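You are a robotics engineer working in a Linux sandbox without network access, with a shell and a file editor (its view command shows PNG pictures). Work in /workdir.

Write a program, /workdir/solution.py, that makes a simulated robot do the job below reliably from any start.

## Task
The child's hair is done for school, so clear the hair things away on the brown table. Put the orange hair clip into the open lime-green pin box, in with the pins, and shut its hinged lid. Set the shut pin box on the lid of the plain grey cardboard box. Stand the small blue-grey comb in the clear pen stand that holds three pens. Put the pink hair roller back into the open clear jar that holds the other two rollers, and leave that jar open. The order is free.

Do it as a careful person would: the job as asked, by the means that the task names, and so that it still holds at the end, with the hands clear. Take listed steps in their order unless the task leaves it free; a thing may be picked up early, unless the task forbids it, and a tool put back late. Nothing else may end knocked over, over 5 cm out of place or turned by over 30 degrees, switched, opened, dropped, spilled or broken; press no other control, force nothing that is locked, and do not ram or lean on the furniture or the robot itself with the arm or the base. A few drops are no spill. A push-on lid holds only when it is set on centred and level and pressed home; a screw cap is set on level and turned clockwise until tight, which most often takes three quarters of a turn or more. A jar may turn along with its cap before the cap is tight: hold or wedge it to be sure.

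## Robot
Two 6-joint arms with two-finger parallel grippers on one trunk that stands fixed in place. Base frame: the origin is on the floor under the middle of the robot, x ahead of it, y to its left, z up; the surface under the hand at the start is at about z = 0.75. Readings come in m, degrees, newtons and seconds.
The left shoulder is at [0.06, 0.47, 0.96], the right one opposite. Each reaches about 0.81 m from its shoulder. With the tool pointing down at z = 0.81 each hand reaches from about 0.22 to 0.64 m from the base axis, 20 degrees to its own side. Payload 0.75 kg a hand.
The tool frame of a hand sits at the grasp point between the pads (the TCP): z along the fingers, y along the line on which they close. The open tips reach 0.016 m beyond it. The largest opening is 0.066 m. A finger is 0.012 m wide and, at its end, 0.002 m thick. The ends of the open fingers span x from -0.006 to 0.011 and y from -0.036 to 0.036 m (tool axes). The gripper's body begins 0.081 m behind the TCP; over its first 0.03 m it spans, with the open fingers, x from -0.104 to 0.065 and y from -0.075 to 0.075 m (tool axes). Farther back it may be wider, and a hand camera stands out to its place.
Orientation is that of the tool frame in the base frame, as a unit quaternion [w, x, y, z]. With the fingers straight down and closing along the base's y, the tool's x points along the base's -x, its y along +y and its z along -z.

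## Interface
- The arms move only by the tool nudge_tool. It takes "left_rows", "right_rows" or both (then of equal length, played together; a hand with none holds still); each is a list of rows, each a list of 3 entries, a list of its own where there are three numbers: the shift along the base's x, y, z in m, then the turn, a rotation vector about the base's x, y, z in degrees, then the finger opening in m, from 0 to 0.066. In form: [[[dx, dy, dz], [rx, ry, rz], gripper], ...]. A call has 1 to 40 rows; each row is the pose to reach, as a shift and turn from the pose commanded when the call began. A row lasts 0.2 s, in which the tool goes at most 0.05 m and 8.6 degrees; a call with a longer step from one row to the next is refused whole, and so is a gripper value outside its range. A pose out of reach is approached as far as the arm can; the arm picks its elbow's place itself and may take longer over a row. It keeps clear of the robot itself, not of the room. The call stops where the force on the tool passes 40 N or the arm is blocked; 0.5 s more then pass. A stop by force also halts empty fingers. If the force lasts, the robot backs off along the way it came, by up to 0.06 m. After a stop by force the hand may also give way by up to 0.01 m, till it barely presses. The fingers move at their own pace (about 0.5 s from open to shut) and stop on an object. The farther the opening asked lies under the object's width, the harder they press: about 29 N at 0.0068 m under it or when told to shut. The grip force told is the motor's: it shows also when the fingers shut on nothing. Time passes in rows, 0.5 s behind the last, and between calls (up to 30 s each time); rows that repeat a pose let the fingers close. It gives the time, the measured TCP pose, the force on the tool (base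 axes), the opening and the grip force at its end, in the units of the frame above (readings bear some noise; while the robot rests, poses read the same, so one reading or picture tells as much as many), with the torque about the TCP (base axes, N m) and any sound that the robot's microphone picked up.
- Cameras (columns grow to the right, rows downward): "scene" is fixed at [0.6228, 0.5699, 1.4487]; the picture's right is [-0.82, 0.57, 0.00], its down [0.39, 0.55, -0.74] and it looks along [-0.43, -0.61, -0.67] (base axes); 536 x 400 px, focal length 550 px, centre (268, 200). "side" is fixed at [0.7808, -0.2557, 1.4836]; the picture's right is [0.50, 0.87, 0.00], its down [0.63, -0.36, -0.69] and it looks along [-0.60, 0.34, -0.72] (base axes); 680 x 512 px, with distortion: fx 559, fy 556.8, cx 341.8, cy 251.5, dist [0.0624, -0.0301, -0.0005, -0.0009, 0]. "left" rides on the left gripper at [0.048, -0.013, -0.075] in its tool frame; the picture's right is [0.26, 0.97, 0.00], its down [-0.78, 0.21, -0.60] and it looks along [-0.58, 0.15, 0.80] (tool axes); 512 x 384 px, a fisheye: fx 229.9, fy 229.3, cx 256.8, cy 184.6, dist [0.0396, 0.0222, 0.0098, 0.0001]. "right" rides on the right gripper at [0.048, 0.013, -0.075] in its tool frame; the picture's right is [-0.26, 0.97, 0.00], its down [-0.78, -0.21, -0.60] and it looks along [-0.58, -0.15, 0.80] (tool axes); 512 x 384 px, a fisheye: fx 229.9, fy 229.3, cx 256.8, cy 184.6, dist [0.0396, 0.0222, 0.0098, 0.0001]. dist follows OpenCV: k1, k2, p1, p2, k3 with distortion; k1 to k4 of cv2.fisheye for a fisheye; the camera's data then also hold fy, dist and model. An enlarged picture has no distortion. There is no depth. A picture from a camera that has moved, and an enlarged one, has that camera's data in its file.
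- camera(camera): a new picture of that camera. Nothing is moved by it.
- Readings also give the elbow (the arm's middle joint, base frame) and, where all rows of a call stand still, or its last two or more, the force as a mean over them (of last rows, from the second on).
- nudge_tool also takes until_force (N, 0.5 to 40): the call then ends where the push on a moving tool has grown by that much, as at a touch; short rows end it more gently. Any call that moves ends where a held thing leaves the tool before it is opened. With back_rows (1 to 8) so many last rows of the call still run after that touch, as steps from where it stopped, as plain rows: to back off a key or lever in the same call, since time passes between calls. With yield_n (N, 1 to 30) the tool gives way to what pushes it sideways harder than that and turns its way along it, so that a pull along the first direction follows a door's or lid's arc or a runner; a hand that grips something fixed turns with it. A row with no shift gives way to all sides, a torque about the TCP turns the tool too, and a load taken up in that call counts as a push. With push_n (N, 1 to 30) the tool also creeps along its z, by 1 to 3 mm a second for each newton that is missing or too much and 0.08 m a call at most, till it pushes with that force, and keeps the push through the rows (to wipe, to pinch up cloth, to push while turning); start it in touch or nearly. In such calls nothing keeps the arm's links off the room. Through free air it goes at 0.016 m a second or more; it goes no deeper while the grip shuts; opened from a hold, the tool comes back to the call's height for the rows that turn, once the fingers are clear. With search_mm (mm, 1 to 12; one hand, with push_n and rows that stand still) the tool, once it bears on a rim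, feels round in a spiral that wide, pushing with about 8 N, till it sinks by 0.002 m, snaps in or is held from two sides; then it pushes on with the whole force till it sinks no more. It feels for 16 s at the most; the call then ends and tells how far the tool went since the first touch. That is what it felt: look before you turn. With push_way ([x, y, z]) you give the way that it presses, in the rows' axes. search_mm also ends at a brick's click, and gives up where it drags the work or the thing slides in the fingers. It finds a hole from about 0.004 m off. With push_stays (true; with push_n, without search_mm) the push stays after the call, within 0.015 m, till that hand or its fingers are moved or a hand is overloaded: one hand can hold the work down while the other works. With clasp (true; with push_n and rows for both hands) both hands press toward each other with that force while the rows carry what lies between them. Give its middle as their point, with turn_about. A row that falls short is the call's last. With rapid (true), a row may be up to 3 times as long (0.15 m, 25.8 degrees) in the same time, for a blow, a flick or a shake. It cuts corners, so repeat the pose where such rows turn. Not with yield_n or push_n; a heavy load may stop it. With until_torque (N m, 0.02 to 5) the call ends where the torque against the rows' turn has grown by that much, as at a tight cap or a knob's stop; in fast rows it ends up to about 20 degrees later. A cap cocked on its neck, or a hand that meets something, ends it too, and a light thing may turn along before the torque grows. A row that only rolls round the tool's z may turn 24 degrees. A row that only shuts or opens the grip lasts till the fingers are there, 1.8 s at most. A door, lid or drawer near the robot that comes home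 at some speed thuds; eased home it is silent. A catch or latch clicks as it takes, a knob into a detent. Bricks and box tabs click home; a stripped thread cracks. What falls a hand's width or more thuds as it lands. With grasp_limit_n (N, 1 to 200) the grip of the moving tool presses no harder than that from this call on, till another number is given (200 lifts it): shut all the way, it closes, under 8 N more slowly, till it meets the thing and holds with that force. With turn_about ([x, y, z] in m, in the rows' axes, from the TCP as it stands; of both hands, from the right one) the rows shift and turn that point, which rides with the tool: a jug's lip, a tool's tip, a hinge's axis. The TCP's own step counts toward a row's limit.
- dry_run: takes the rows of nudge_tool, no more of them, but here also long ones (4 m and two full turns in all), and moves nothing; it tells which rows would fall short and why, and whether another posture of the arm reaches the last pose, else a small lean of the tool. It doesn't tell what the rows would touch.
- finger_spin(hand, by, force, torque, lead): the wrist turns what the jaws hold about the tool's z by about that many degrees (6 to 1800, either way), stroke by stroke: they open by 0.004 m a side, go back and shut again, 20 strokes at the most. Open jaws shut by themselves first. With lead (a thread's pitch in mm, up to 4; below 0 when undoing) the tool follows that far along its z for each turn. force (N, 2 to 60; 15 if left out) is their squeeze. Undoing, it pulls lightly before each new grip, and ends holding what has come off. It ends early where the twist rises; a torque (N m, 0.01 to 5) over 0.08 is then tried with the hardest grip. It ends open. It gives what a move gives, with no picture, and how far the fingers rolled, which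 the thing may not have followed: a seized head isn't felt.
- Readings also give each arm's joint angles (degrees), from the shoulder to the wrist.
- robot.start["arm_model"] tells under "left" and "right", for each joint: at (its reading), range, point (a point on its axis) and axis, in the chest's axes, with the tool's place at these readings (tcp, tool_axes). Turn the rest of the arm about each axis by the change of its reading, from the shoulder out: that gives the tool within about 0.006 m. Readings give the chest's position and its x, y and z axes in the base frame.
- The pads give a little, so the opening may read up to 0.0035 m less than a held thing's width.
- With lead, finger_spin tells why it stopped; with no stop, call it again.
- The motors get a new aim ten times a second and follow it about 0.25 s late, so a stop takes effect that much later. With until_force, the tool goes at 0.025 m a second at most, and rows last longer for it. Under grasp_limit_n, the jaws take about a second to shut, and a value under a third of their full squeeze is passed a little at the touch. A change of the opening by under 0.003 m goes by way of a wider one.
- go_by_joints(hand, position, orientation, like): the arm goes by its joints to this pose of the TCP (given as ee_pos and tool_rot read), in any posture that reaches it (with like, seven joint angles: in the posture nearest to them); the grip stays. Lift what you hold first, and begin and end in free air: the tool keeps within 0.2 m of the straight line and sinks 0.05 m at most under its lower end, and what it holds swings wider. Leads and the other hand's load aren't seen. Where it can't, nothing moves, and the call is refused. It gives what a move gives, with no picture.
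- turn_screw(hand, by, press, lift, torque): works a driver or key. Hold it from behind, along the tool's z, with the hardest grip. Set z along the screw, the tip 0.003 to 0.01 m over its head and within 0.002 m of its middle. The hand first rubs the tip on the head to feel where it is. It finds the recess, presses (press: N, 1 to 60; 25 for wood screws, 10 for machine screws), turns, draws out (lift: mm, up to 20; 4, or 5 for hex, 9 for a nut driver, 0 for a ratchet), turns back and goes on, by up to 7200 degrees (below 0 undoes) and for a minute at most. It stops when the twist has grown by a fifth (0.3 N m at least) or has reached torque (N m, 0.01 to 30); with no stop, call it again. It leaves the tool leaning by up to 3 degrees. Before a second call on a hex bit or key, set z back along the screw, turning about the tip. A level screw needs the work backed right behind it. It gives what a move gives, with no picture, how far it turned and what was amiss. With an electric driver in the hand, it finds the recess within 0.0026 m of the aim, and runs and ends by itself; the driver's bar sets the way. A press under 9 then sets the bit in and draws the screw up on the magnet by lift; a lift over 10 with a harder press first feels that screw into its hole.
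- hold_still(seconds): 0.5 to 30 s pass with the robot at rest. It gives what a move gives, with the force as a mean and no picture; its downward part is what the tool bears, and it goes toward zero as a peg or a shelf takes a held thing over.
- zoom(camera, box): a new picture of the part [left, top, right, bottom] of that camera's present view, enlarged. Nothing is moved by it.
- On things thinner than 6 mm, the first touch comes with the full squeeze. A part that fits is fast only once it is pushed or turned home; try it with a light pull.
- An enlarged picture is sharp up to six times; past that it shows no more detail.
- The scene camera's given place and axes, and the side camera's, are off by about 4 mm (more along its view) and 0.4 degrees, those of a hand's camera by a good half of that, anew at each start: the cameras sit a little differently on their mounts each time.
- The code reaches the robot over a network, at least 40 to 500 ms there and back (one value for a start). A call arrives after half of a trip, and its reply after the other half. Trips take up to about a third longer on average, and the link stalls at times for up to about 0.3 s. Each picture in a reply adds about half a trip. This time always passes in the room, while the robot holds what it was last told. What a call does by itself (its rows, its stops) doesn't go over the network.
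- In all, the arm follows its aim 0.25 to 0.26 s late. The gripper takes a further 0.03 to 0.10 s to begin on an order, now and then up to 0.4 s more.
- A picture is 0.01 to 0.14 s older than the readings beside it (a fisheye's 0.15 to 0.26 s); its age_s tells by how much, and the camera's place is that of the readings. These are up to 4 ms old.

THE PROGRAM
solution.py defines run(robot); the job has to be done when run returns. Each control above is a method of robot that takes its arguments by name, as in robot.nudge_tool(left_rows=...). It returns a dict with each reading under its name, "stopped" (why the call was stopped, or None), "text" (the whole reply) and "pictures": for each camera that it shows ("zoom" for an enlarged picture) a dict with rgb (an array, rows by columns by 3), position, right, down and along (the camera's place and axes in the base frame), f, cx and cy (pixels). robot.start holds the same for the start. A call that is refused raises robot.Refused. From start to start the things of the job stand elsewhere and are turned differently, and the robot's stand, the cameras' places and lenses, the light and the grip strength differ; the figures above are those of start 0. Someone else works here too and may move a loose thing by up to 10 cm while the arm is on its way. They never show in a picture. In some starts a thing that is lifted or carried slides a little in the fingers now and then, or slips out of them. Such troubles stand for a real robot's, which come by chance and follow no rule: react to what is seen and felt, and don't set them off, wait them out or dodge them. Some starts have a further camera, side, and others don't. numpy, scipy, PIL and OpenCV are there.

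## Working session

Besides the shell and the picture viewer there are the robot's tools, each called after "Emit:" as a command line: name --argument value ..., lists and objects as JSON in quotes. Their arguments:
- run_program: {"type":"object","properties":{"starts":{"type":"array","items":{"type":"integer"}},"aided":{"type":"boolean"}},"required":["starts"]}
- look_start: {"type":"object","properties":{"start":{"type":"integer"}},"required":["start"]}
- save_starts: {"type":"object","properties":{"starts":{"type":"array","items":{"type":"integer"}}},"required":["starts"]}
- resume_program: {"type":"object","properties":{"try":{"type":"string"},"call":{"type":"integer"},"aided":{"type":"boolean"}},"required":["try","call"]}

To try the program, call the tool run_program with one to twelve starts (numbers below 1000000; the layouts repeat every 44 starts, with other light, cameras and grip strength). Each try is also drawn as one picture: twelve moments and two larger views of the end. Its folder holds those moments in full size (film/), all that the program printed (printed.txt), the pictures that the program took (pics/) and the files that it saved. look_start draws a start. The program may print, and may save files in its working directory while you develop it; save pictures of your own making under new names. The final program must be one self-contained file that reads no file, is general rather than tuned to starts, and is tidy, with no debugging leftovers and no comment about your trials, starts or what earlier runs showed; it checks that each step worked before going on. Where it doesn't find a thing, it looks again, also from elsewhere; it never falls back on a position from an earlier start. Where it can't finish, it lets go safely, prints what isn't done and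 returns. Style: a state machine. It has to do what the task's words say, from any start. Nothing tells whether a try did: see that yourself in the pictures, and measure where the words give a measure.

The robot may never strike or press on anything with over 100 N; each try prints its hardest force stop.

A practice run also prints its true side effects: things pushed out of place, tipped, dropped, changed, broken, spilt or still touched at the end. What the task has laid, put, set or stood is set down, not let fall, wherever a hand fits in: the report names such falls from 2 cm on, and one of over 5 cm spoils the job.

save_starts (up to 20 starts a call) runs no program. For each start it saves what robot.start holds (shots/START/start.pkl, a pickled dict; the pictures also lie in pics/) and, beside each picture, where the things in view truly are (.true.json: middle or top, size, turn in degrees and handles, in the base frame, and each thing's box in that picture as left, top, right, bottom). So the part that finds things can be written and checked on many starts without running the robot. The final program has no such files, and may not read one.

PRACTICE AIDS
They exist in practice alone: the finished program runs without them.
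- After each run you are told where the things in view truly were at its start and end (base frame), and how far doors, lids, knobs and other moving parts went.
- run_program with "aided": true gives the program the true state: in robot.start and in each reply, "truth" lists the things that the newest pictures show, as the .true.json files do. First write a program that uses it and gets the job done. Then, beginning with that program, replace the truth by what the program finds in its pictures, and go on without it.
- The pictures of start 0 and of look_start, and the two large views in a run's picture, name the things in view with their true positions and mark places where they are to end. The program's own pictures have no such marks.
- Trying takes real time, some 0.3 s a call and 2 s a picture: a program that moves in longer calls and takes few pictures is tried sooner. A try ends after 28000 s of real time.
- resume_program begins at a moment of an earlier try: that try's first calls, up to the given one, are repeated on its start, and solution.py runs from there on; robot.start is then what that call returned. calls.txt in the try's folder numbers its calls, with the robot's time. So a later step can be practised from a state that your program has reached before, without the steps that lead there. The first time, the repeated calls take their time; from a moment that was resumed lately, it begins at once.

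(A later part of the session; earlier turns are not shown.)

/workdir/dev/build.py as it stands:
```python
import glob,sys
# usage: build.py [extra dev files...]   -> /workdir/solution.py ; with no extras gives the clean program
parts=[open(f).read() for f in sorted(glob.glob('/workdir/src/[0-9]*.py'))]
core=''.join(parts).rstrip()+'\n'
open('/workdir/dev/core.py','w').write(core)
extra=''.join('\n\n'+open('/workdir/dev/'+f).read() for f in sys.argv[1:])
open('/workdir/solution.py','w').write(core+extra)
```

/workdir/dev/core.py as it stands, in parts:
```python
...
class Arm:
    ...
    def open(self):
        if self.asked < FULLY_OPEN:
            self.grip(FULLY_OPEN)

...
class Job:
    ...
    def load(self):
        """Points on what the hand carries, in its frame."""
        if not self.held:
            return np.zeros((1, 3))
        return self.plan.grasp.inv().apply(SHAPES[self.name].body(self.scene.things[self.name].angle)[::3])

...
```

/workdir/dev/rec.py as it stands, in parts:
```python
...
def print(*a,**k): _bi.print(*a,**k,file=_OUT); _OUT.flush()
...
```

```bash
cd /workdir; cat src/60_plan.py; cat src/70_scene.py
```

```text
# ---------------------------------------------------------------- choosing grasps and places

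# The hand behind its fingers: the rail, the camera, the housing opposite it and the wrist, as low and high corners.
HAND_BOXES = np.array([[[-0.031, -0.077, -0.119], [0.028, 0.077, -0.088]],
                       [[0, -0.03, -0.125], [0.062, 0.03, -0.086]],
                       [[-0.118, -0.025, -0.16], [0, 0.025, -0.103]],
                       [[-0.038, -0.035, -0.29], [0.032, 0.035, -0.119]]])
HAND_CORNERS = np.vstack([grid(*box.T) for box in HAND_BOXES])
# The robot's base plate and shoulders, with the margin that it keeps from them.
ROBOT_BODY = np.vstack([grid(np.arange(0.06, 0.18, 0.028), np.arange(-0.55, 0.56, 0.02), [0.79, 0.83, 0.868]),
                        grid([0.185], np.arange(-0.55, 0.56, 0.01), [0.79, 0.81, 0.833]),
                        *(grid([0.125], side * np.arange(0.41, 0.54, 0.02), np.arange(0.89, 1.05, 0.02))
                          for side in (1, -1))])
RISE, STAND_OFF = 0.03 * UP, 0.055
SLANTS = np.vstack([np.zeros(3), 0.6 * turn(2, np.arange(8) * np.pi / 4)[:, :, 0]])

# Hand poses in a thing's frame, each with a cost, the opening to come with, and the thing's width between the pads.
Grasps = namedtuple("Grasps", "hands costs openings widths")
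# Poses for a thing, each with a cost and the shift to where its way in begins, and how far the fingers may open there.
Places = namedtuple("Places", "poses costs rises play")
# A way to handle a thing, with the state that sets about it.
Plan = namedtuple("Plan", "cost state arm place rise grasp opening width", defaults=[None] * 7)
NO_PLAN = Plan(np.inf)


def hand_gap(hands, opening, points):
    """How far each hand pose stays from the points and, but for its fingertips, from the table."""
    p, R = hands.p.reshape(-1, 3), hands.R.reshape(-1, 3, 3)
    half = np.broadcast_to(np.float32(opening) / 2, len(p))
    gaps = np.minimum((R[:, 2] @ HAND_CORNERS.T).min(1), 0.017 - half * np.abs(R[:, 2, 1])) + p[:, 2] - TABLE
    for part in (np.s_[i:i + 24] for i in range(0, len(p), 24)):
        middles = p[part] - 0.13 * R[part, :, 2]
        near = points[(np.abs(points - middles.mean(0)) < 0.18 + np.ptp(middles, axis=0)).all(1)]
        if len(near):
            axes = np.float32(R[part].transpose(2, 0, 1))
            x, y, z = axes @ np.float32(near.T) - (axes * np.float32(p[part])).sum(-1, keepdims=True)
            y, back = np.abs(y), np.clip(-z, 0, 0.058)
            out = y - half[part, None]
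            beside = 0.95 * (np.abs(x) - 0.0052 - 0.335 * back + 0.2 * np.maximum(out, 0))
            across = np.maximum(0.05 * back - out, 0.9 * (out - 0.0023 - 0.455 * back))
            gap = np.maximum(np.maximum(beside, across), np.maximum(z, -0.1 - z))
            for low, high in np.float32(HAND_BOXES):
                gap = np.minimum(gap, np.maximum(np.maximum(np.maximum(low[0] - x, x - high[0]), y - high[1]),
                                                 np.maximum(low[2] - z, z - high[2])))
            gaps[part] = np.minimum(gaps[part], gap.min(1))
    return gaps.reshape(hands.p.shape[:-1])


def gap_cost(gap):
    return np.where(gap > 0, 6 * np.clip(1 - gap / 0.009, 0, 1) ** 2 + 0.5 * np.clip(1 - gap / 0.025, 0, 1), np.inf)


def lowering_cost(hands, rises, openings, points):
    """The cost of how near the hands come to the points on their way in to these poses."""
    rises, openings = np.broadcast_to(rises, hands.p.shape), np.broadcast_to(openings, len(hands))
    keys = np.round(np.c_[hands.p * 2000, hands.R.reshape(-1, 9) * 50, rises * 200, openings * 200])
    _, first, same = np.unique(keys, axis=0, return_index=True, return_inverse=True)
    hands, rises, openings, gaps = hands[first], rises[first], openings[first], np.ones(len(first))
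    for share in np.linspace(0, 1, 2 + int(norm(rises).max() / 0.02)) ** 1.5:
        left = gaps > 0
        gaps[left] = np.minimum(gaps[left], hand_gap(hands[left].shifted(share * rises[left]), openings[left], points))
    return gap_cost(gaps)[same.ravel()]


def reach_cost(arm, hands, rises=RISE):
    """The cost of how near the arm comes to its limits, and of how poorly its camera sees the table."""
    low, high = arm.joints_for(hands), arm.joints_for(hands.shifted(rises))
    slack = np.where(np.abs(high - low).max(-1) < 1, np.minimum(arm.slack(low), arm.slack(high)), -1)
    view = np.arccos(np.clip(-hands.R[..., 2, :] @ arm.mount.R[:, 2], -1, 1))
    return np.where(slack > 0, 2 * np.clip(1 - slack / (14 * RAD), 0, 1) ** 2 + strain(low) + 0.3 * view ** 4, np.inf)


def pinches(spots, pitches, rolls=(0,)):
    """Hand poses and their costs; a spot is where the lowest fingertip corner's level is met, and a heading."""
    index, flip, pitch, roll = grid(range(len(spots)), [0, np.pi], np.array(pitches) * RAD, np.array(rolls) * RAD).T
    spots = np.array(spots, float)[index.astype(int)]
    R = turn(2, spots[:, 3] + flip) @ turn(0, roll) @ turn(1, pitch) @ DOWNWARD
    lift = 0.0052 * np.abs(np.sin(pitch)) + 0.012 * np.abs(np.sin(roll))
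    return Pose(spots[:, :3] + lift[:, None] * UP, R), 0.5 * pitch ** 2 + (roll / (11 * RAD)) ** 2


def grasps_of(name, seen):
    """The ways to take a thing as it stands or lies."""
    pose, pitches = seen.pose, range(-50, 51, 5)

    def spot(x, y, z, heading=0.0):
        return [*pose.apply(np.array([[x, y, z]]))[0], pose.yaw + heading]

    if name == "comb":
        ends = [spot(side * (COMB_LENGTH / 2 - 0.011), 0, 0) for side in (1, -1)]
        (hands, costs), opening, width = pinches(ends, pitches), 0.048, COMB_WIDTH
    elif name == "clip":
        # Across its middle, or else by its ends with the fingertips level.
        middle = [*spot(-0.001, 0, 0.005)[:2], pose.apply(SHAPES[name].body())[:, 2].min() + 0.001]
        hands, costs = pinches([middle + [pose.yaw], middle + [pose.yaw + np.pi / 2]], pitches, range(-12, 13, 4))
        by_ends = np.abs(hands.R[:, :, 1] @ pose.R[:, 0]) > 0.5
        costs += by_ends * np.where(np.abs(hands.R[:, 2, 1]) < RAD, 2, 1000)
        opening, width = np.where(by_ends, [[FULLY_OPEN], [0.05]], [[0.028], [0.012]])
    elif name == "roller" and upright(pose):
        top = pose.apply(ROLLER[np.argsort(pose.apply(ROLLER)[:, 2])[20:]]).mean(0) - 0.01 * UP
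        spots = [[*top, heading] for heading in np.arange(12) * np.pi / 12]
        (hands, costs), opening, width = pinches(spots, range(-42, 43, 6)), 0.044, 2 * ROLLER_RADIUS
    elif name == "roller":
        ends = [[*spot(0, 0, z)[:2], spot(0, 0, z)[2] - 0.006, np.arctan2(pose.R[1, 2], pose.R[0, 2])]
                for z in (0.01, ROLLER_HEIGHT - 0.01)]
        (hands, costs), opening, width = pinches(ends, pitches), 0.044, 2 * ROLLER_RADIUS
    elif seen.angle < 10 * RAD:
        beside_tab = [spot(side * x, 0.0007, z) for side in (1, -1)
                      for x, z in ((0.01, 0.005), (0.015, 0.008), (0.02, 0.011))]
        (hands, costs), opening, width = pinches(beside_tab, pitches), FULLY_OPEN, 0.059
        costs += ((pose.inv() @ hands).p[:, 0] / 0.015) ** 4 / 3
    else:
        # The open box is taken by a wall, with the pads upright: a twist as they close would toss the pins.
        sides = [spot(side * 0.03, y, 0.011, np.pi / 2) for side in (1, -1) for y in (-0.014, -0.005)]
        front = [spot(x, -0.0267, 0.011) for x in (-0.015, 0, 0.015)]
        (hands, costs), opening, width = pinches(sides + front, range(-54, 55, 3)), 0.018, 0.0025
    useful = costs < 100
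    return Grasps((pose.inv() @ hands)[useful], *(each[useful] for each in np.broadcast_arrays(costs, opening, width)))


def picking_costs(arm, grasps, pose, points):
    hands = pose @ grasps.hands
    costs = grasps.costs + reach_cost(arm, hands)
    able = np.isfinite(costs)
    if able.any():
        costs[able] += lowering_cost(hands[able], RISE, grasps.openings[able], points)
    return costs


def placing_costs(arm, grasps, places, points, wanted=True):
    """The cost of each place, one a column, for each wanted grasp."""
    hands = places.poses[None] @ grasps.hands[:, None]
    costs = np.where(np.reshape(wanted, (-1, 1)), places.costs + reach_cost(arm, hands, places.rises), np.inf)
    g, p = np.nonzero(np.isfinite(costs))
    if len(g):
        costs[g, p] += lowering_cost(hands[g, p], places.rises[p], grasps.widths[g] + places.play, points)
    return costs


def room(poses, body, points, way=UP):
    """How far a thing stays from the points on its way in to each pose, all of them at one height."""
    above = points[points[:, 2] > poses[0].apply(body)[:, 2].min()]
    flat = np.eye(3) - np.outer(way, way)
    return cKDTree(above @ flat).query(poses.apply(body) @ flat)[0].min(-1)


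def varied(poses, costs, rises, play, turns=Pose()[None]):
    """Each of the poses in each of the thing's own equivalent turns."""
    a, b = grid(np.flatnonzero(np.isfinite(costs)), range(len(turns))).astype(int).T
    return Places(poses[a] @ turns[b], costs[a], np.broadcast_to(rises, poses.p.shape)[a], play)


def about(middle, *rotations):
    """Every combination of the rotations, as turns about the middle point."""
    R = np.array([np.linalg.multi_dot([np.eye(3), *combination]) for combination in itertools.product(*rotations)])
    return Pose(middle, R) @ Pose(-np.array(middle))


HALF_TURNS = [turn(axis, [0, np.pi]) for axis in range(3)]
ROLLER_TURNS = about([0, 0, ROLLER_HEIGHT / 2], turn(2, np.arange(24) * np.pi / 12), HALF_TURNS[0])


def places_in_jar(jar, points):
    """Beside the other rollers: in where there is most room, then a little towards the middle for the fingers."""
    spots = grid(*[np.arange(-0.02, 0.0201, 0.001)] * 2)
    spots = spots[norm(spots) < 0.02]
    gaps = room(jar @ standing(*spots.T, z=JAR_FLOOR), circle(ROLLER_RADIUS, 0), points)
    entry = spots[gaps.argmax()]
    inwards, fall = grid([0, 0.002], np.arange(0.002, 0.024, 0.003)).T
    poses = jar @ standing(*(entry - inwards[:, None] * unit(entry)).T, z=JAR_FLOOR + fall)
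    rises = (jar @ standing(*entry, z=JAR_HEIGHT + 0.02)).p - poses.p
    return varied(poses, (fall / 0.014) ** 2 + 7 * (fall > 0.018) + (inwards / 0.003) ** 2, rises, 0.004, ROLLER_TURNS)


def places_in_stand(stand, points):
    """Upright or leaning a little; room counts most at the rim, since lower down the pens and walls guide it."""
    points = points[norm(points - stand.p - 0.07 * UP) < 0.1]
    edge = np.linspace([COMB_LENGTH / 2, -COMB_WIDTH / 2, 0], [COMB_LENGTH / 2, COMB_WIDTH / 2, 0], 11)
    middle = COMB_THICKNESS / 2 * UP
    spots = grid(np.arange(-0.029, 0.0291, 0.001), np.arange(-0.018, 0.0181, 0.003))
    found = []
    for yaw, lean, height in grid(np.arange(24) * np.pi / 12, [0, 10 * RAD], [0.002, 0.011, 0.019]):
        tilted = Pose(R=turn(1, lean + np.pi / 2)) @ Pose(-edge[5] - middle)
        poses = stand @ standing(0, 0, yaw, STAND_FLOOR + height) @ standing(*spots.T, z=0) @ tilted
        way = -poses.R[0, :, 0]
        deep, high = (room(poses, edge + middle, points[points[:, 2] > TABLE + level], way) - COMB_THICKNESS / 2
                      for level in (0, 0.055))
        costs = gap_cost(np.minimum(high, deep + 0.005)) + 0.1 * gap_cost(deep) + (height / 0.019) ** 2
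        found.append((costs.min(), poses.p[costs.argmin()], poses.R[0], way * (STAND_HEIGHT + 0.015 - height)))
    costs, p, R, rises = map(np.array, zip(*found))
    costs[costs > costs.min() + 5] = np.inf
    return varied(Pose(p, R), costs, rises, 0.008, about(middle, HALF_TURNS[0], HALF_TURNS[2]))


def places_in_box(box, clip, points):
    lying = Pose([0, 0, 0.006], turn(2, -clip.yaw) @ clip.R) @ Pose([0, 0, -0.006])
    y, yaw, tip, roll = grid([-0.005, 0], np.arange(-45, 46, 15) * RAD, [-0.2, 0, 0.2], [-0.25, 0, 0.25]).T
    height = BOX_FLOOR + 0.008 + 0.02 * np.abs(tip) + 0.008 * np.abs(roll)
    poses = box @ standing(0, y, yaw, height) @ Pose(R=turn(1, tip) @ turn(0, roll)) @ lying
    costs = 0.5 * gap_cost(room(poses, SHAPES["clip"].body(), points) - 0.001) + (tip / 0.2) ** 2 + (roll / 0.35) ** 2
    return varied(poses, costs, RISE, 0.007, about([0, 0, 0], HALF_TURNS[2]))


def places_on_grey_box(grey_box):
    yaw = np.arange(24) * np.pi / 12
    return varied(grey_box @ standing(0, 0, yaw, GREY_BOX_HEIGHT), 0.4 * np.sin(2 * yaw) ** 2, RISE, 0.007)


def sway_cost(arm, start, end, grasp):
    """The cost of how far a load that could spill tips half way between these joint positions."""
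    tilt = np.arccos(np.clip((arm.true_pose((start + end) / 2).R[..., 2, :] * grasp.R[..., 2, :]).sum(-1), -1, 1))
    return np.where(tilt < 35 * RAD, (tilt / (12 * RAD)) ** 2, np.inf)


def best_plan(arms, grasps, pose, places, pick_points, place_points, spills):
    """The cheapest way for one arm to take the thing from its pose to one of the places."""
    plans = []
    for arm in arms:
        picking = picking_costs(arm, grasps, pose, pick_points)
        costs = picking[:, None] + placing_costs(arm, grasps, places, place_points, picking < picking.min() + 5)
        g, p = np.nonzero(np.isfinite(costs))
        if len(g):
            start, end = (arm.joints_for(at @ grasps.hands[g]) for at in (pose, places.poses[p]))
            costs = costs[g, p] + 0.15 * np.abs(end - start).max(-1) ** 2
            if spills:
                costs += sway_cost(arm, start, end, grasps.hands[g])
            g, p = g[costs.argmin()], p[costs.argmin()]
            plans.append(Plan(costs.min(), "pick", arm, places.poses[p], places.rises[p],
                              grasps.hands[g], grasps.openings[g], grasps.widths[g]))
    return min(plans, key=lambda plan: plan.cost, default=NO_PLAN)


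def cost_by_pose(arms, hands, costs, poses):
    """For a thing at each of the poses, the least cost over the arms and over the hand poses in its frame."""
    least = np.full(len(poses), np.inf)
    for arm, cost in zip(arms, costs):
        for index in np.argsort(cost)[:30]:
            if np.isfinite(cost[index]):
                least = np.minimum(least, cost[index] + reach_cost(arm, poses @ hands[index]))
    return least


def lid_sweep(angle):
    """A fingertip's way, in the pin box's frame, from behind the open lid round the hinge to the shut lid's top."""
    angles = (angle + 24 * RAD) * (1 - np.linspace(0, 1, 91) ** 1.3)
    return HINGE + turn(0, -angles) @ [0, -0.047, SHUT_HEIGHT - BOX_HEIGHT]


def plan_shutting(arms, box, points):
    """The cheapest arm and hand orientation to swing the lid shut with; the plan's place is where it sets out."""
    sweep = box.pose.apply(lid_sweep(box.angle))
    spots = [[0, 0, 0, box.pose.yaw + k * np.pi / 6] for k in range(6)]
    hands, costs = pinches(spots, range(-45, 46, 15), (-12, 0, 12))
    start, body = Pose(sweep[0], hands.R), box.pose.apply(SHAPES["pin box"].body(box.angle))
    costs = 0.5 * costs + lowering_cost(start, RISE, 0, np.vstack([points, body]))
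    costs += sum(gap_cost(hand_gap(Pose(tip, hands.R), 0, points)) for tip in sweep[[40, 65, 90]])
    costs += 3 * np.clip(hands.R[:, :, 2] @ box.pose.R[:, 1], 0, 1) ** 2
< truncated lines 260-277 >
...UP
    hands, costs = pinches([[*top, k * np.pi / 6] for k in range(6)], range(-60, 61, 10))
    plans, rises = [], -STAND_OFF * hands.R[:, :, 2]
    for index, arm in itertools.product(np.argsort(onward)[:6], arms):
        total = costs + np.max([reach_cost(arm, at, rises) + lowering_cost(at, rises, 0, points)
                                for at in (hands.shifted(share * shifts[index]) for share in (0, 0.5, 1))], 0)
        plans.append(Plan(total.min() + onward[index], "drag", arm, pose.shifted(shifts[index]),
                          rises[total.argmin()], pose.inv() @ hands[total.argmin()]))
    return min(plans, key=lambda plan: plan.cost, default=NO_PLAN)


def vantage(arm, target, distance, heading, points):
    """A hand pose that looks down at the target, as steeply as the arm can, with its cost."""
    tilt, further = grid(np.arange(0, 51, 10) * RAD, [0, 0.03, 0.06]).T
    R = turn(2, np.arctan2(*(target - arm.shoulder)[1::-1])) @ turn(1, -tilt) @ turn(2, heading) @ DOWNWARD
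    hands = Pose(target + 0.015 * R[..., 0] - (distance + further)[:, None] * R[..., 2], R)
    joints = arm.joints_for(hands)
    able = (arm.slack(joints) > 2 * RAD) & (hand_gap(hands, FULLY_OPEN, points) > 0.025)
    costs = np.where(able, tilt ** 2 + 5 * further + strain(joints), np.inf)
    return costs.min(), hands[costs.argmin()]


def clearance(hands, opening, load, points):
    """How far each hand pose keeps the hand and its load from the points and from the table."""
    carried = hands.apply(load)
    near = points[((points > carried.min((0, 1)) - 0.04) & (points < carried.max((0, 1)) + 0.04)).all(1)]
    gaps = cKDTree(np.vstack([near, [0, 0, 0]])).query(carried)[0]
    return np.minimum(np.minimum(gaps, carried[..., 2] - TABLE).min(-1), hand_gap(hands, opening, points))


def route(arm, goal, load, points, pace):
    """Joint positions up, across and down to the goal, no higher than it takes to keep the hand and its load clear."""
    def gaps(path):
        return clearance(arm.true_pose(path), arm.opening, load, points)

    def leeway(q, slant):
        return np.minimum(gaps(arm.raised(q, 0.06, slant)), 0.014).mean() - 0.001 * norm(slant)

    ends, best = (arm.q, arm.joints_for(goal)), (0.004, None)
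    slants = [SLANTS[0] if leeway(q, SLANTS[0]) > 0.013 else max(SLANTS, key=lambda slant: leeway(q, slant))
              for q in ends]
    for level in TABLE + np.arange(0, 0.31, 0.025):
        up, down = (unstretched(arm.raised(q, max(level - pose.p[2], 0), slant))
                    for q, pose, slant in zip(ends, (arm.pose, goal), slants))
        count = 2 * int(np.abs((down[-1] - up[-1]) * [1, 1, 1, 0.7, 0.7, 0.6]).max() / pace) + 3
        across = np.linspace(up[-1], down[-1], count)
        gap = gaps(across).min()
        if gap > best[0] and all(leg.min() > min(0.003, leg[0] - 0.001) for leg in (gaps(up), gaps(down))):
            best = gap, np.vstack([up[1:], across[::2], down[::-1]])
            if gap > 0.022:
                break
    if best[1] is None or arm.slack(ends[1]) < -2 * RAD:
        raise Trouble(f"the {arm.name} arm finds no clear way")
    return best[1]


# ---------------------------------------------------------------- what is known of the table

# The least quality at which a fit counts as the thing, in the order in which things are looked for.
CONVINCING = {"pin box": 0.25, "grey box": 0.25, "jar": 0.2, "stand": 0.2, "comb": 0.3, "clip": 0.3, "roller": 0.22}
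HOLDERS = {"roller": "jar", "comb": "stand", "clip": "pin box", "pin box": "grey box"}
ON_ITS_SIDE = Pose([0, 0, ROLLER_RADIUS], turn(1, np.pi / 2)) @ Pose([0, 0, -ROLLER_HEIGHT / 2])
PEN_CAPS = grid(*[np.arange(-0.05, 0.05, 0.003)] * 2, np.arange(0.09, 0.125, 0.008))
STAND_INSIDE = grid(*[np.arange(-0.03, 0.031, 0.003)] * 2, np.arange(0.02, 0.08, 0.006))
EVERYWHERE = np.array([0.42, 0.04]), np.array([0.25, 0.44])
NOTHING = Sighting(Pose(), 0.0, 0.0)


def best_of(sightings):
    return max(sightings, key=lambda seen: seen.quality, default=NOTHING)


def shape_of(name, pose):
    """The model to fit; an upright roller's side is in shade, so it is known by the ring that is on top."""
    if name == "roller" and upright(pose):
        return SHAPES["ring" if pose.R[2, 2] > 0 else "other ring"]
    return SHAPES[name]


def hints(name, views, table):
    """Where a clear holder may be, as middles and spans, going by the rollers or the orange pen cap in it."""
    if name == "jar":
        return [(seen.pose.p, 0.02) for seen in candidates(views, SHAPES["ring"], 4, *EVERYWHERE, TABLE + JAR_FLOOR)]
    if name != "stand":
        return []
    xs, ys = (np.arange(middle - span, middle + span, 0.003) for middle, span in zip(*EVERYWHERE))
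    levels = [strength(views, orangeness, grid(xs, ys, [TABLE + z]).reshape(len(xs), -1, 3))
              for z in np.arange(0.095, 0.125, 0.006)]
    caps = np.max([level - blur(level, 5) for level in levels], 0)
    caps *= table.covers(grid(xs, ys), 0.02).reshape(len(xs), -1)
    return [(np.array([xs[i], ys[j]]), 0.035) for i, j in peaks(caps, 5, 20)]


def rings_in(views, jar):
    """The rollers that stand in the jar."""
    rough = candidates(views, SHAPES["ring"], 5, jar.p, 0.025, TABLE + JAR_FLOOR)
    fine = [fit(views, SHAPES["ring"], seen.pose, on_table(0.001, 0)) for seen in rough]
    rings = []
    for seen in sorted(fine, key=lambda seen: -seen.quality):
        if (seen.quality > 0.18 and norm(seen.pose.p - jar.p) < 0.025
                and all(norm(seen.pose.p - ring.p) > 0.018 for ring in rings)):
            rings.append(seen.pose)
    return rings


class Scene:
    """The job's things with what they hold, and the heights of everything else."""

    def __init__(self):
        self.table = TableMap()
        self.things, self.contents = {}, {}
        self.latched = False
        self.clutter = ROBOT_BODY

    def pose(self, name):
        if name not in self.things:
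            raise Trouble(f"the {name} has not been found")
        return self.things[name].pose

    def body(self, name, lid_swing=1.0):
        points = SHAPES[name].body(self.things[name].angle * lid_swing)
        return self.pose(name).apply(np.vstack([points, self.contents.get(name, points[:0])]))

    def points(self, *but):
        return np.vstack([self.clutter] + [self.body(name) for name in self.things if name not in but])

    def could_spill(self, name):
        return name == "pin box" and not self.latched

    def is_apart(self, name, sureness=0.0):
        """Tells whether the thing is seen away from its holder, with so many times the convincing quality."""
        return (name in self.things and self.things[name].quality >= sureness * CONVINCING[name]
                and norm((self.pose(name).p - self.pose(HOLDERS[name]).p)[:2]) > 0.04)

    def _vacant(self, name, pose):
        """Tells whether the thing could be there: on the table, and not in another thing's place."""
        return self.table.covers(pose.p[None, :2], 0)[0] and all(
            norm((pose.p - seen.pose.p)[:2]) > 0.8 * (SHAPES[name].girth + SHAPES[other].girth)
            for other, seen in self.things.items() if other != name)

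    def _guesses(self, name, views, near, span, lying=False):
        """Rough sightings of a thing, in each way that it may be turned."""
        form = name if name != "roller" else "lying roller" if lying else "ring"
        quarters = {"pin box": range(4), "clip": (0, 2)}.get(name, [0])
        angles = np.array([0, 35, 70, 100]) * RAD if self.could_spill(name) else [0.0]
        rough = [seen for seen in candidates(views, SHAPES[form], 6, near, span) if self._vacant(name, seen.pose)]
        ways = [standing(0, 0, quarter * np.pi / 2, 0) @ (ON_ITS_SIDE if lying else Pose()) for quarter in quarters]
        return [Sighting(seen.pose @ way, angle, 0) for seen in rough[:4] if seen.quality > 0.6 * rough[0].quality
                for way in ways for angle in angles]

    def refit(self, name, views, seen, spread=1.0):
        shape = shape_of(name, seen.pose)
        twist = 0 if shape.turns == 0 and upright(seen.pose) else 4 * RAD
        sweep = 0 if self.latched else 6 * RAD
        return fit(views, shape, seen.pose, on_table(0.003, twist) * spread, seen.angle, sweep * spread)

    def _best_guess(self, name, views, guesses):
        """The best fit among the guesses; the jar must hold rollers and the stand pens."""
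        found = [self.refit(name, views, guess, 1.5) for guess in guesses]
        if name == "jar":
            found = [seen for seen in found if rings_in(views, seen.pose)]
        if name == "stand":
            found = [seen for seen in found if strength(views, orangeness, seen.pose.apply(PEN_CAPS)[None]).max() > 0.1]
        return best_of(found)

    def find(self, name, views, may_lie=False):
        """Looks for a thing anywhere within reach; tells whether it is there."""
        self.things.pop(name, None)
        self.latched &= name != "pin box"
        regions = [EVERYWHERE] + hints(name, views, self.table)
        for lying in (False, True)[:1 + may_lie]:
            guesses = [guess for region in regions for guess in self._guesses(name, views, *region, lying)]
            seen = self._best_guess(name, views, guesses)
            if seen.quality > CONVINCING[name]:
                self.things[name] = seen
                return True
        return False

    def follow(self, name, views):
        """Finds a thing again at or near its last place; tells whether it is there."""
        last = self.things[name]
        here = self.refit(name, views, last)
        doubtful = here.quality < 1.3 * CONVINCING[name] or name == "clip"
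        away = [guess for guess in self._guesses(name, views, last.pose.p, 0.12, not upright(last.pose))
                if doubtful or norm((guess.pose.p - here.pose.p)[:2]) > 0.005]
        there = self._best_guess(name, views, away)
        seen = there if there.quality > 1.15 * here.quality else here
        if seen.quality < CONVINCING[name] * (0.7 if seen is here else 1):
            return False
        step = 2 * np.pi / (SHAPES[name].turns or 360)
        back = step * np.round(wrap(last.pose.yaw - seen.pose.yaw) / step) if upright(seen.pose) else 0
        self.things[name] = seen._replace(pose=seen.pose @ standing(0, 0, back, 0))
        return True

    def confirm(self, name, view):
        """Tells whether the view plainly shows the thing in its place."""
        seen = self.refit(name, [view], self.things[name])
        if seen.quality < CONVINCING[name] or norm(seen.pose.p - self.pose(name).p) > 0.003:
            return False
        self.things[name] = seen
        return True

    def is_stowed(self, name, views):
        """Tells whether the thing is seen where it is to end."""
        holder = self.pose(HOLDERS[name])
        if name == "roller":
            return self.study_jar(views) > 2
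        if name == "comb":
            return max(strength([view], deep_blue, holder.apply(STAND_INSIDE)[None]).mean() for view in views) > 0.03
        floor, tilt = (BOX_FLOOR, 8) if name == "clip" else (GREY_BOX_HEIGHT, 1)
        rough = [seen.pose @ standing(0, 0, yaw, 0)
                 for seen in candidates(views, SHAPES[name], 2, holder.p, 0.025, TABLE + floor)
                 for yaw in np.arange(0, 2 * np.pi, np.pi if name == "clip" else np.pi / 2)]
        seen = best_of(fit(views, SHAPES[name], pose, pivoting(pose, pose, [0.003, 0.003, 0.001], [tilt, tilt, 5]))
                       for pose in rough)
        if seen.quality < CONVINCING[name]:
            return False
        self.things[name], placed = seen, holder.inv() @ seen.pose
        if name == "clip":
            return (np.abs(placed.apply(SHAPES[name].solids[0])) < [0.0315, 0.028, 0.027]).all()
        return (np.abs(placed.p[:2]) < [0.025, 0.018]).all()

    def study_jar(self, views):
        """Notes where the rollers in the jar stand; gives their number."""
        jar = self.pose("jar")
        rings = rings_in(views, jar)
        if len(rings) >= 2:
            self.contents["jar"] = np.vstack([(jar.inv() @ ring).apply(SHAPES["roller"].body()) for ring in rings])
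        return len(rings)

    def study_stand(self, views):
        """Notes which way round the stand's dividers are and how its pens lean."""
        turned = [self.pose("stand") @ standing(0, 0, quarter * np.pi / 2, 0) for quarter in range(4)]
        stand = max(turned, key=lambda pose: fit(views, SHAPES["dividers"], pose, on_table(0.0006, 0.3 * RAD)).quality)
        pens = [np.linspace(*ends, 30)[:, None] + circle(PEN_RADIUS, 0)[::3] for ends in find_pens(views, stand)]
        self.things["stand"] = self.things["stand"]._replace(pose=stand)
        self.contents["stand"] = np.vstack([SHAPES["dividers"].body(), np.reshape(pens, (-1, 3))])

    def stow(self, name):
        """Counts a thing among its holder's contents from now on."""
        if name in self.things:
            points = self.pose(HOLDERS[name]).inv().apply(self.body(name))
            self.contents[HOLDERS[name]] = np.vstack([points, self.contents.get(HOLDERS[name], points[:0])])
            del self.things[name]

    def map_clutter(self, views):
        """Whatever no picture sees bare wood through is taken as filled, from the table up."""
        xs, ys, zs = np.arange(0.18, 0.82, 0.004), np.arange(-0.44, 0.56, 0.004), np.arange(0.002, 0.14, 0.005)
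        voxels = grid(xs, ys, TABLE + zs).reshape(len(xs), -1, 3)
        free = sum(view.sample(cv2.erode(np.float32(view.bare()), np.ones((2, 2))), voxels) > 0.98 for view in views)
        heights = 0.005 * np.cumprod(free.reshape(len(xs), len(ys), -1) == 0, 2).sum(2)
        cells = grid(xs, ys)
        bodies = np.vstack([[0, 0, 0]] + [self.body(name) for name in self.things])
        known = binary_fill_holes((cKDTree(bodies[:, :2]).query(cells)[0] < 0.014).reshape(heights.shape))
        heights *= ~known & self.table.covers(cells, 0.02).reshape(heights.shape)
        heights = heights[:len(xs) // 2 * 2, :len(ys) // 2 * 2].reshape(len(xs) // 2, 2, -1, 2).max((1, 3)).ravel()
        tops = np.c_[grid(xs[1::2] - 0.002, ys[1::2] - 0.002), heights]
        columns = np.vstack([tops - depth * UP for depth in np.arange(0, 0.14, 0.04)])
        self.clutter = np.vstack([ROBOT_BODY, columns[columns[:, 2] > 0.001] + TABLE * UP])

    def free_spots(self, name):
        """Poses on the bare table with room for the thing, and a cost for each that falls with the room."""
        spots = grid(np.arange(0.22, 0.6, 0.02), np.arange(-0.3, 0.4, 0.02))
        radius = norm(SHAPES[name].points[:, :2]).max()
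        gaps = cKDTree(self.points(name)[:, :2]).query(spots)[0] - radius
        good = (gaps > 0.012) & self.table.covers(spots, radius + 0.035)
        index, yaw = grid(np.flatnonzero(good), np.arange(12) * np.pi / 6).T
        return standing(*spots[index.astype(int)].T, yaw), 3 * np.clip(1 - gaps[index.astype(int)] / 0.07, 0, 1) ** 2
```

```bash
cd /workdir/dev; cat > x_res.py <<'EOF'

def run(robot):
    import pickle
    L=[l for l in pickle.load(open('/workdir/runs/054_start162/log.pkl','rb')) if l[0]!='note']
    rows=L[156][1]['right_rows']
    def show(r):
        T=r['truth']
        print(np.array(r['right_ee_pos'])*1e3,r['right_grip_force'],r['right_opening'],[(np.array(t['centre'])*1e3,t['tilt']) for t in T if t['name'] in('pin box','hair pin')],r['stopped'])
    show(robot.nudge_tool(right_rows=[[[0,0,0],[0,0,0],0.0]]*3,grasp_limit_n=LIMIT))
    show(robot.nudge_tool(right_rows=rows))
LIMIT=6
EOF
python3 build.py x_trace.py x_res.py rec.py; sed -n 1,200p /workdir/runs/054_start162/out.txt | grep -n "==\|hold\|grip\|plan" | head -60; cat /workdir/runs/056_start162/printed.txt | cut -c1-400
```

```text
1:== survey None call 0
5:== choose None call 26
6:  plan roller roller -> None right 8.7 (522,-58,52) tilt 24 az 90 cam up => (460,-40,53) tilt 24 az 105 cam up
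7:== pick roller call 27
12:  grip #39 21.2 z 48.2 17.5 
13:== deliver roller call 41
14:  hold #42 SLID 21.2 q 0.02 0.04 0.31 [-1.2 -4.3 -7.7] -4.8°
16:  hold #45  21.2 q 0.32 0.32 0.25 [ 0.3  0.1 -0.7] 0.1°
19:== verify roller call 52
21:== choose roller call 58
22:  plan roller roller -> jar left 5.3 (409,-38,52) tilt 24 az -75 cam up => (429,59,73) tilt 24 az -75 cam up
23:== pick roller call 60
28:  grip #73 21.5 z 48.3 15.9 
29:== deliver roller call 75
30:  hold #76  21.5 q 0.42 0.43 0.44 [-0.7 -0.2  0.8] -1.3°
32:  hold #79  21.5 q 0.38 0.40 0.40 [-0.5  0.   1. ] 0.2°
36:== verify roller call 91
40:== choose roller call 97
41:  plan comb comb -> stand left 3.0 (277,64,1) tilt 10 az -135 cam dn => (344,162,107) tilt 70 az 46 cam up
42:== pick comb call 97
47:  grip #112 28.0 z 0.8 17.8 
48:== deliver comb call 114
49:  hold #115  28.0 q 0.54 0.56 0.51 [-0.4 -0.1  0.8] -0.8°
51:  hold #118  28.0 q 0.40 0.48 0.44 [-0.5 -0.3  3.6] -1.8°
55:== verify comb call 128
58:== choose comb call 134
59:  plan clip pin box -> None right 9.1 (609,-103,13) tilt 21 az 41 cam up => (453,-83,13) tilt 21 az 60 cam up
60:== pick pin box call 135
64:  grip #152 2.2 z 13.2 15.6 
65:== deliver pin box call 154
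66:  hold #155  2.2 q 0.22 0.22 0.22 [-0.5 -0.2  0.8] -0.5°
68:  hold #158  2.0 q 0.13 0.18 0.19 [ 1.1 -0.5  4.3] 4.8°
71:== verify pin box call 166
73:== choose pin box call 172
74:  plan clip clip -> pin box right 2.5 (515,-183,1) tilt 5 az -100 cam up => (421,-81,13) tilt 5 az -75 cam up
75:== pick clip call 172
80:  grip #188 11.4 z 1.1 16.8 
81:== deliver clip call 190
82:  hold #191  11.4 q 0.59 0.65 0.66 [-0.7 -0.6  5.1] 6.6°
84:  hold #194  11.4 q 0.61 0.66 0.64 [ 1.   0.3 -1.7] 1.9°
89:== verify clip call 201
92:== choose clip call 207
93:  plan lid pin box -> None right 0.8 (384,-137,52) tilt 45 az 89 cam up
94:== shut pin box call 207
106:== verify pin box call 224
108:== choose pin box call 230
109:  plan lid pin box -> None right 0.2 (430,-62,47) tilt 0 az 0 cam dn
110:== shut pin box call 230
115:== verify pin box call 248
117:== choose pin box call 254
118:  plan lid pin box -> None right 0.2 (433,-59,47) tilt 15 az 90 cam up
119:== shut pin box call 254
128:== verify pin box call 272
130:== choose pin box call 278
131:  plan pin box pin box -> grey box left 4.6 (415,-55,14) tilt 30 az -29 cam up => (549,118,77) tilt 30 az 30 cam up
132:== pick pin box call 279
136:  grip #296 58.9 z 14.5 15.6 
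137:== deliver pin box call 298
139:== recover pin box call 299
141:== survey pin box call 302
```

Emit:
resume_program --try "054_start162" --call 155 --aided true

```text
start 162: the program ran to its end; ended at 354 s after 2 calls; force stops 0; side effects: hair pin tipped; hair pin tipped; pin box is still touched; picture: runs/057_start162/film.png
truly, at the start (base frame, m): orange hair clip middle [0.514, -0.185, 0.751], turned -101.0 degrees; pin box middle [0.578, -0.092, 0.76], turned 131.0 degrees; pin box lid middle [0.548, -0.117, 0.799], turned to 101.1 degrees (shut 0.0, open 115.0); gift box lid middle [0.566, 0.127, 0.811], turned -45.0 degrees; fine comb middle [0.248, 0.036, 0.751], turned -45.0 degrees; pen stand middle [0.346, 0.177, 0.788], turned -45.0 degrees; hair roller middle [0.521, -0.06, 0.78], turned -30.0 degrees; roller jar middle [0.424, 0.071, 0.794], turned -45.0 degrees; pen middle [0.337, 0.176, 0.812], turned -42.0 degrees; pen middle [0.36, 0.153, 0.811], turned -46.0 degrees; pen middle [0.345, 0.192, 0.808], turned -44.0 degrees; orange hair clip jaw middle [0.514, -0.187, 0.758], turned to -0.0 degrees (shut 0.0, open 26.0); hair roller middle [0.409, 0.075, 0.784], turned -100.0 degrees; hair roller middle [0.435, 0.081, 0.784], turned -100.0 degrees; hair pin middle [0.567, -0.1, 0.755], turned 136.0 degrees; hair pin middle [0.578, -0.091, 0.755], turned 131.0 degrees
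truly, at the end (base frame, m): orange hair clip middle [0.514, -0.185, 0.751], turned -101.0 degrees; pin box middle [0.423, -0.077, 0.791], turned 150.0 degrees; pin box lid middle [0.395, -0.125, 0.801], turned to 106.3 degrees (shut 0.0, open 115.0); gift box lid middle [0.566, 0.127, 0.811], turned -45.0 degrees; fine comb middle [0.339, 0.162, 0.801], turned -44.0 degrees; pen stand middle [0.346, 0.177, 0.788], turned -45.0 degrees; hair roller middle [0.427, 0.057, 0.784], turned -1.0 degrees; roller jar middle [0.424, 0.071, 0.794], turned -45.0 degrees; orange hair clip jaw middle [0.514, -0.187, 0.758], turned to -0.0 degrees (shut 0.0, open 26.0); hair roller middle [0.409, 0.075, 0.784], turned -99.0 degrees; hair roller middle [0.435, 0.082, 0.784], turned -99.0 degrees; gift box middle [0.566, 0.127, 0.779], turned -45.0 degrees; pen middle [0.361, 0.153, 0.812], turned -45.0 degrees; folded notice middle [0.269, 0.401, 0.765], its own corners [[0.234, 0.317, 0.75], [0.26, 0.32, 0.807], [0.244, 0.479, 0.807], [0.218, 0.476, 0.75]], 53% lying open; pen middle [0.338, 0.177, 0.813], turned -41.0 degrees; dressing comb middle [0.67, 0.065, 0.752], turned 26.0 degrees
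truly, parts that move: pin box lid turns from 0 (shut) to 115 (open) degrees: 101.1 at the start, 101.1 to 106.3 on the way, 106.3 at the end; orange hair clip jaw turns from 0 (shut) to 26 (open) degrees: -0 at the start, -0 to -0 on the way, -0 at the end
```

```bash
cd /workdir; cat runs/057_start162/printed.txt | cut -c1-500; echo; cat runs/056_start162/out.txt | cut -c1-400;  cat runs/057_start162/out.txt | cut -c1-400; cat runs/057_start162/calls.txt | tail -5 | cut -c1-300
```

```text
[ 600.7 -113.6  850.5] [ 2.   0.5 -7.1] 0.0022 [(array([576., -93., 838.]), 1), (array([577., -93., 833.]), 1), (array([588., -84., 833.]), 1), (array([ 567., -102.,  832.]), 1)] None
   >> #1-2 pin box [ -9.  -7. -54.] yaw 131.0 130.0 tilt 1
[ 591.3 -120.7  797.4] [7.3 3.4 4.9] 0.0022 [(array([ 567., -100.,  784.]), 1), (array([ 568., -100.,  779.]), 1), (array([579., -91., 779.]), 1), (array([ 558., -109.,  779.]), 1)] None
   >> #2-3 pin box [-37.  11.   8.] yaw 130.0 136.0 tilt 1
[ 555.9 -108.4  804.7] [24.5 15.1 -5. ] 0.0022 [(array([530., -89., 792.]), 1), (array([531., -89., 787.]), 1), (array([541., -79., 787.]), 1), (array([522., -99., 787.]), 1)] None
   >> #3-4 pin box [-12.   3.   2.] yaw 136.0 138.0 tilt 1
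[ 543.8 -104.2  806.6] [23.  16.5 -5.1] 0.0022 [(array([518., -86., 794.]), 1), (array([519., -86., 789.]), 1), (array([528., -75., 789.]), 1), (array([509., -96., 789.]), 1)] None
   >> #4-5 pin box [-14.   2.   1.] yaw 138.0 139.0 tilt 0
[ 530.5 -101.6  807.8] [20.6 15.3 -5.1] 0.0022 [(array([504., -84., 795.]), 0), (array([505., -84., 790.]), 0), (array([514., -73., 790.]), 0), (array([496., -94., 790.]), 0)] None
   >> #5-6 pin box [-14.   2.   1.] yaw 139.0 141.0 tilt 0
[517.1 -98.7 808.5] [20.4 14.8 -5.1] 0.0022 [(array([490., -82., 796.]), 0), (array([491., -82., 791.]), 0), (array([500., -71., 791.]), 0), (array([482., -92., 791.]), 0)] None
   >> #6-7 pin box [-14.   0.   1.] yaw 141.0 143.0 tilt 1
[503.3 -97.6 809.8] [18.7 14.3 -5.3] 0.0022 [(array([476., -82., 797.]), 1), (array([477., -82., 792.]), 1), (array([486., -70., 792.]), 1), (array([469., -93., 792.]), 1)] None
   >> #7-8 pin box [-13.   0.   2.] yaw 143.0 145.0 tilt 1
[489.7 -97.3 811.4] [17.6 14.1 -5.1] 0.0022 [(array([463., -82., 799.]), 1), (array([464., -82., 794.]), 1), (array([472., -70., 794.]), 1), (array([456., -93., 794.]), 1)] None
   >> #8-9 pin box [-13.   1.  -1.] yaw 145.0 146.0 tilt 4
[477.1 -96.  812.5] [17.2 13.9 -6.2] 0.0031 [(array([450., -81., 798.]), 4), (array([451., -81., 793.]), 4), (array([459., -70., 793.]), 4), (array([443., -93., 793.]), 4)] None
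   >> #9-10 pin box [-15.   0.   1.] yaw 146.0 148.0 tilt 9
[462.3 -95.7 814.1] [16.4 13.8 -4.8] 0.0022 [(array([435., -81., 799.]), 9), (array([420., -81., 802.]), 25), (array([407., -82., 805.]), 28), (array([397., -83., 806.]), 9)] None
   >> #10-11 pin box [-15.  -1.   2.] yaw 148.0 149.0 tilt 10
[448.1 -96.7 816.7] [15.  13.1 -5. ] 0.0022 [(array([420., -82., 801.]), 10), (array([405., -83., 804.]), 25), (array([393., -84., 807.]), 28), (array([382., -86., 809.]), 10)] None
[447.3 -97.1 816.7] [14.7 12.  -4.8] 0.0022 [(array([420., -83., 801.]), 10), (array([405., -84., 804.]), 25), (array([392., -85., 807.]), 27), (array([381., -86., 808.]), 10)] None
real 11 s, cpu 0 s, calls 13
[ 602.6 -111.2  805.5] 6.6 0.0026 [(array([578., -90., 793.]), 1), (array([579., -90., 788.]), 1), (array([590., -81., 788.]), 1), (array([569., -99., 788.]), 1)] None
   >> #1-2 pin box [-155.   13.   -2.] yaw 130.0 150.0 tilt 32
[447.9 -95.5 815.7] 7.8 0.0026 [(array([423., -77., 791.]), 32), (array([417., -88., 779.]), 48), (array([415., -90., 776.]), 32), (array([412., -92., 775.]), 58)] None
real 6 s, cpu 0 s, calls 3
153 343.3 s camera
154 345.8 s nudge_tool
155 346.1 s camera
156 347.8 s nudge_tool
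157 354.0 s nudge_tool
```

View /workdir/runs/057_start162/film.png

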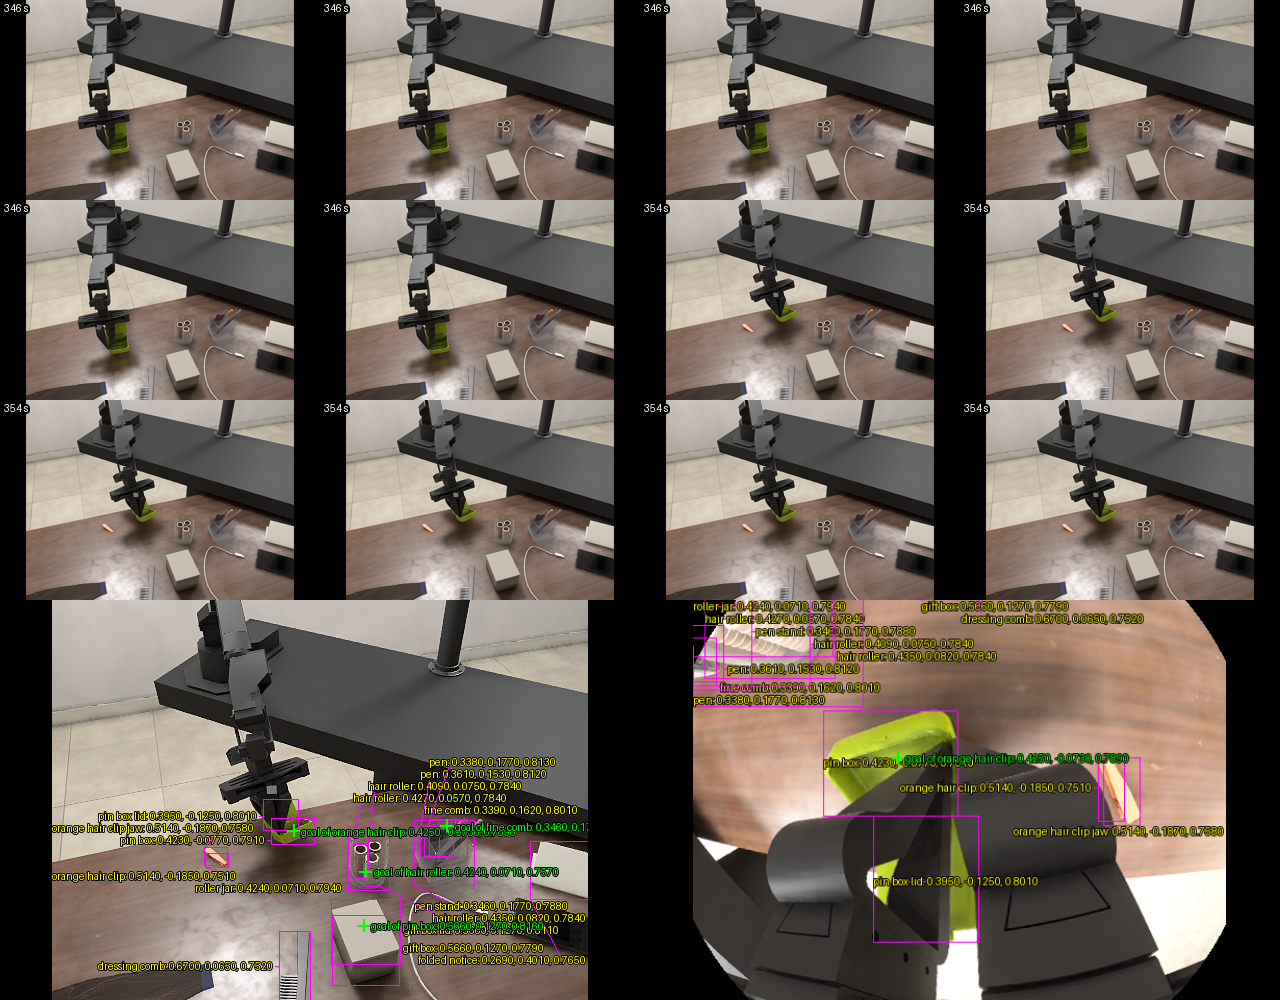

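```bash
cd /workdir/dev; cat need.py; cat rep.py; python3 build.py x_trace.py rec.py
```

```text
# for each layout: costs of the three pin box steps with the open box left where it is
import os; os.environ['OMP_NUM_THREADS']='1'
import sys,glob,re,time
src=open('/workdir/dev/core.py').read()+open('/workdir/dev/x_trace.py').read().split('import pickle as _p')[0].split('# development')[0]
exec(src)
JOB=[]
exec('import pickle as _p'+open('/workdir/dev/x_trace.py').read().split('import pickle as _p')[1])
class R: pass
def first_box_choice(d):
    n=None
    for l in open(d+'/out.txt'):
        if l.startswith('== choose'): n=int(l.split()[-1])
        if l.strip().startswith(('plan clip','plan lid')): return n,l.strip()
def load(d):
    n,l=first_box_choice(d)
    return restore(R(),d.split('/')[-1],n,'choose'),l
if __name__=='__main__':
  seen=set()
  for d in sorted(glob.glob('/workdir/runs/05[0234]_*')+glob.glob('/workdir/runs/04[3-6]_*'),reverse=True):
    s=int(d.split('start')[1])
    if s%44 in seen: continue
    try: job,l=load(d)
    except Exception as e: print(d,'ERR',e); continue
    seen.add(s%44)
    if not l.startswith('plan clip pin box'): print(s,s%44,'direct'); continue
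    sc=job.scene; box=sc.pose('pin box'); others=sc.points('pin box','clip','roller')
    clip,h=job.plan_carrying('clip'); shut=job.plan_lid(box); take=job.least_picking_cost('pin box',Sighting(box,0.0,1.0),others)
    sc.things.pop('clip'); sc.latched=True; sc.things['pin box']=sc.things['pin box']._replace(angle=0.0)
    p,h2=job.plan_carrying('pin box')
    print(s,s%44,'box (%.0f,%.0f) %.0f'%(*box.p[:2]*1e3,box.yaw/RAD),'clip %.1f %s'%(clip.cost,h),'shut %.1f take %.1f'%(shut.cost,take),'then %s %.1f %s'%(p.state,p.cost,h2),'| open',l.split()[7],flush=True)
import sys,glob,re,numpy as np
def nums(s): return np.array([float(x) for x in re.findall(r'-?\d+\.?\d*',s)])
for a in sys.argv[1:]:
  for d in sorted(glob.glob('/workdir/runs/%s*'%(a if '_' in a else '%03d_'%int(a)))):
    print('#####',d.split('/')[-1]); looks=[]; pend=[]; tb=False
    for l in open(d+'/out.txt'):
        l=l.rstrip(); s=l.strip(); show=False
        if s.startswith('plan '):
            m=re.match(r'plan (.*?) (roller|comb|clip|pin box) -> (.*?) (left|right) (\S+) (.*)',s); t=re.findall(r'tilt (\d+)',m[6])
            pend.append('%s>%s %s%s'%(m[2],m[3].split()[0].replace('None','' if len(t)>1 else 'lid'),m[4][0],m[5])); continue
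        if s.startswith('Traceback'): tb=True
        if s.startswith('real'): tb=False
        if tb or s.startswith(('Trouble','>>','!!','Not done','real')) or 'LOST' in s or 'SLID' in s or 'False' in s or 'thud' in s: show=True
        if s.startswith('lowered'): e=nums(s.split('err')[1]); show=np.abs(e[:2]).max()>2.6 or abs(e[2])>3.5
        if s.startswith('follow') and 'LOST' not in s: e=nums(s.split('[')[1]); show=np.hypot(*e[:2])>4 or e[3]<0.26
        if s.startswith('look'): looks.append(s.split()[1]+('F' if 'False' in s else '')); show=False
        if s.startswith('confirm grey'): show=False
        if s.startswith('>>'):
            e=nums(s[s.index('['):]); show=np.linalg.norm(e[:3])>5.5 or (e[-1]>4 and 'comb' not in s and 'clip' not in s)
        if s.startswith('real'): s+=' looks '+' '.join(looks)
        if s.startswith('pin box (') or (s.count('|')>2): show=s.count('|')<6 or min(nums(' '.join(re.findall(r'q(\S+)',s))))<0.2
        if s.startswith('rings'): show=not s.startswith(('rings 2','rings 3'))
        if show and pend: print(' ',' | '.join(pend)); pend=[]
        if show: print('     ',re.sub(r'\s+',' ',s)[:150])
```

```bash
cd /workdir/dev; time python3 need.py 2>&1 | grep -v direct | sort -k2 -n
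```

```text
145 13 box (578,-23) -11 clip 4.8 pin box shut inf take 8.3 then pick 10.9 grey box | open 8.9
149 17 box (562,33) -59 clip 7.5 None shut 10.0 take 1.2 then pick 5.4 grey box | open 7.9
150 18 box (540,-47) -143 clip 21.7 None shut 0.9 take 1.0 then pick 9.4 None | open 10.4
151 19 box (645,-162) -17 clip 4.5 pin box shut inf take 1.1 then pick 9.3 None | open 7.8
152 20 box (539,-33) 120 clip inf pin box shut 0.6 take inf then drag 19.0 None | open 13.7
156 24 box (605,-108) 168 clip 10.5 pin box shut 0.5 take 0.8 then pick 8.8 None | open 8.6
162 30 box (578,-90) 131 clip inf pin box shut 0.7 take 5.3 then pick 10.4 grey box | open 9.1
120 32 box (594,-168) -41 clip 3.8 pin box shut inf take 3.9 then pick 11.7 None | open 6.0
121 33 box (568,-93) 149 clip 15.1 None shut 0.8 take 6.0 then pick 10.1 grey box | open 9.2
122 34 box (484,-18) 152 clip 12.7 None shut 0.4 take 8.1 then pick 8.8 grey box | open 6.6
123 35 box (502,-1) -74 clip 8.6 pin box shut 9.6 take 1.1 then pick 5.0 grey box | open 6.1
126 38 box (513,-130) 110 clip 10.0 None shut 0.4 take 0.1 then pick 8.4 None | open 5.4
real	0m41.212s
user	0m38.742s
sys	0m0.694s
```

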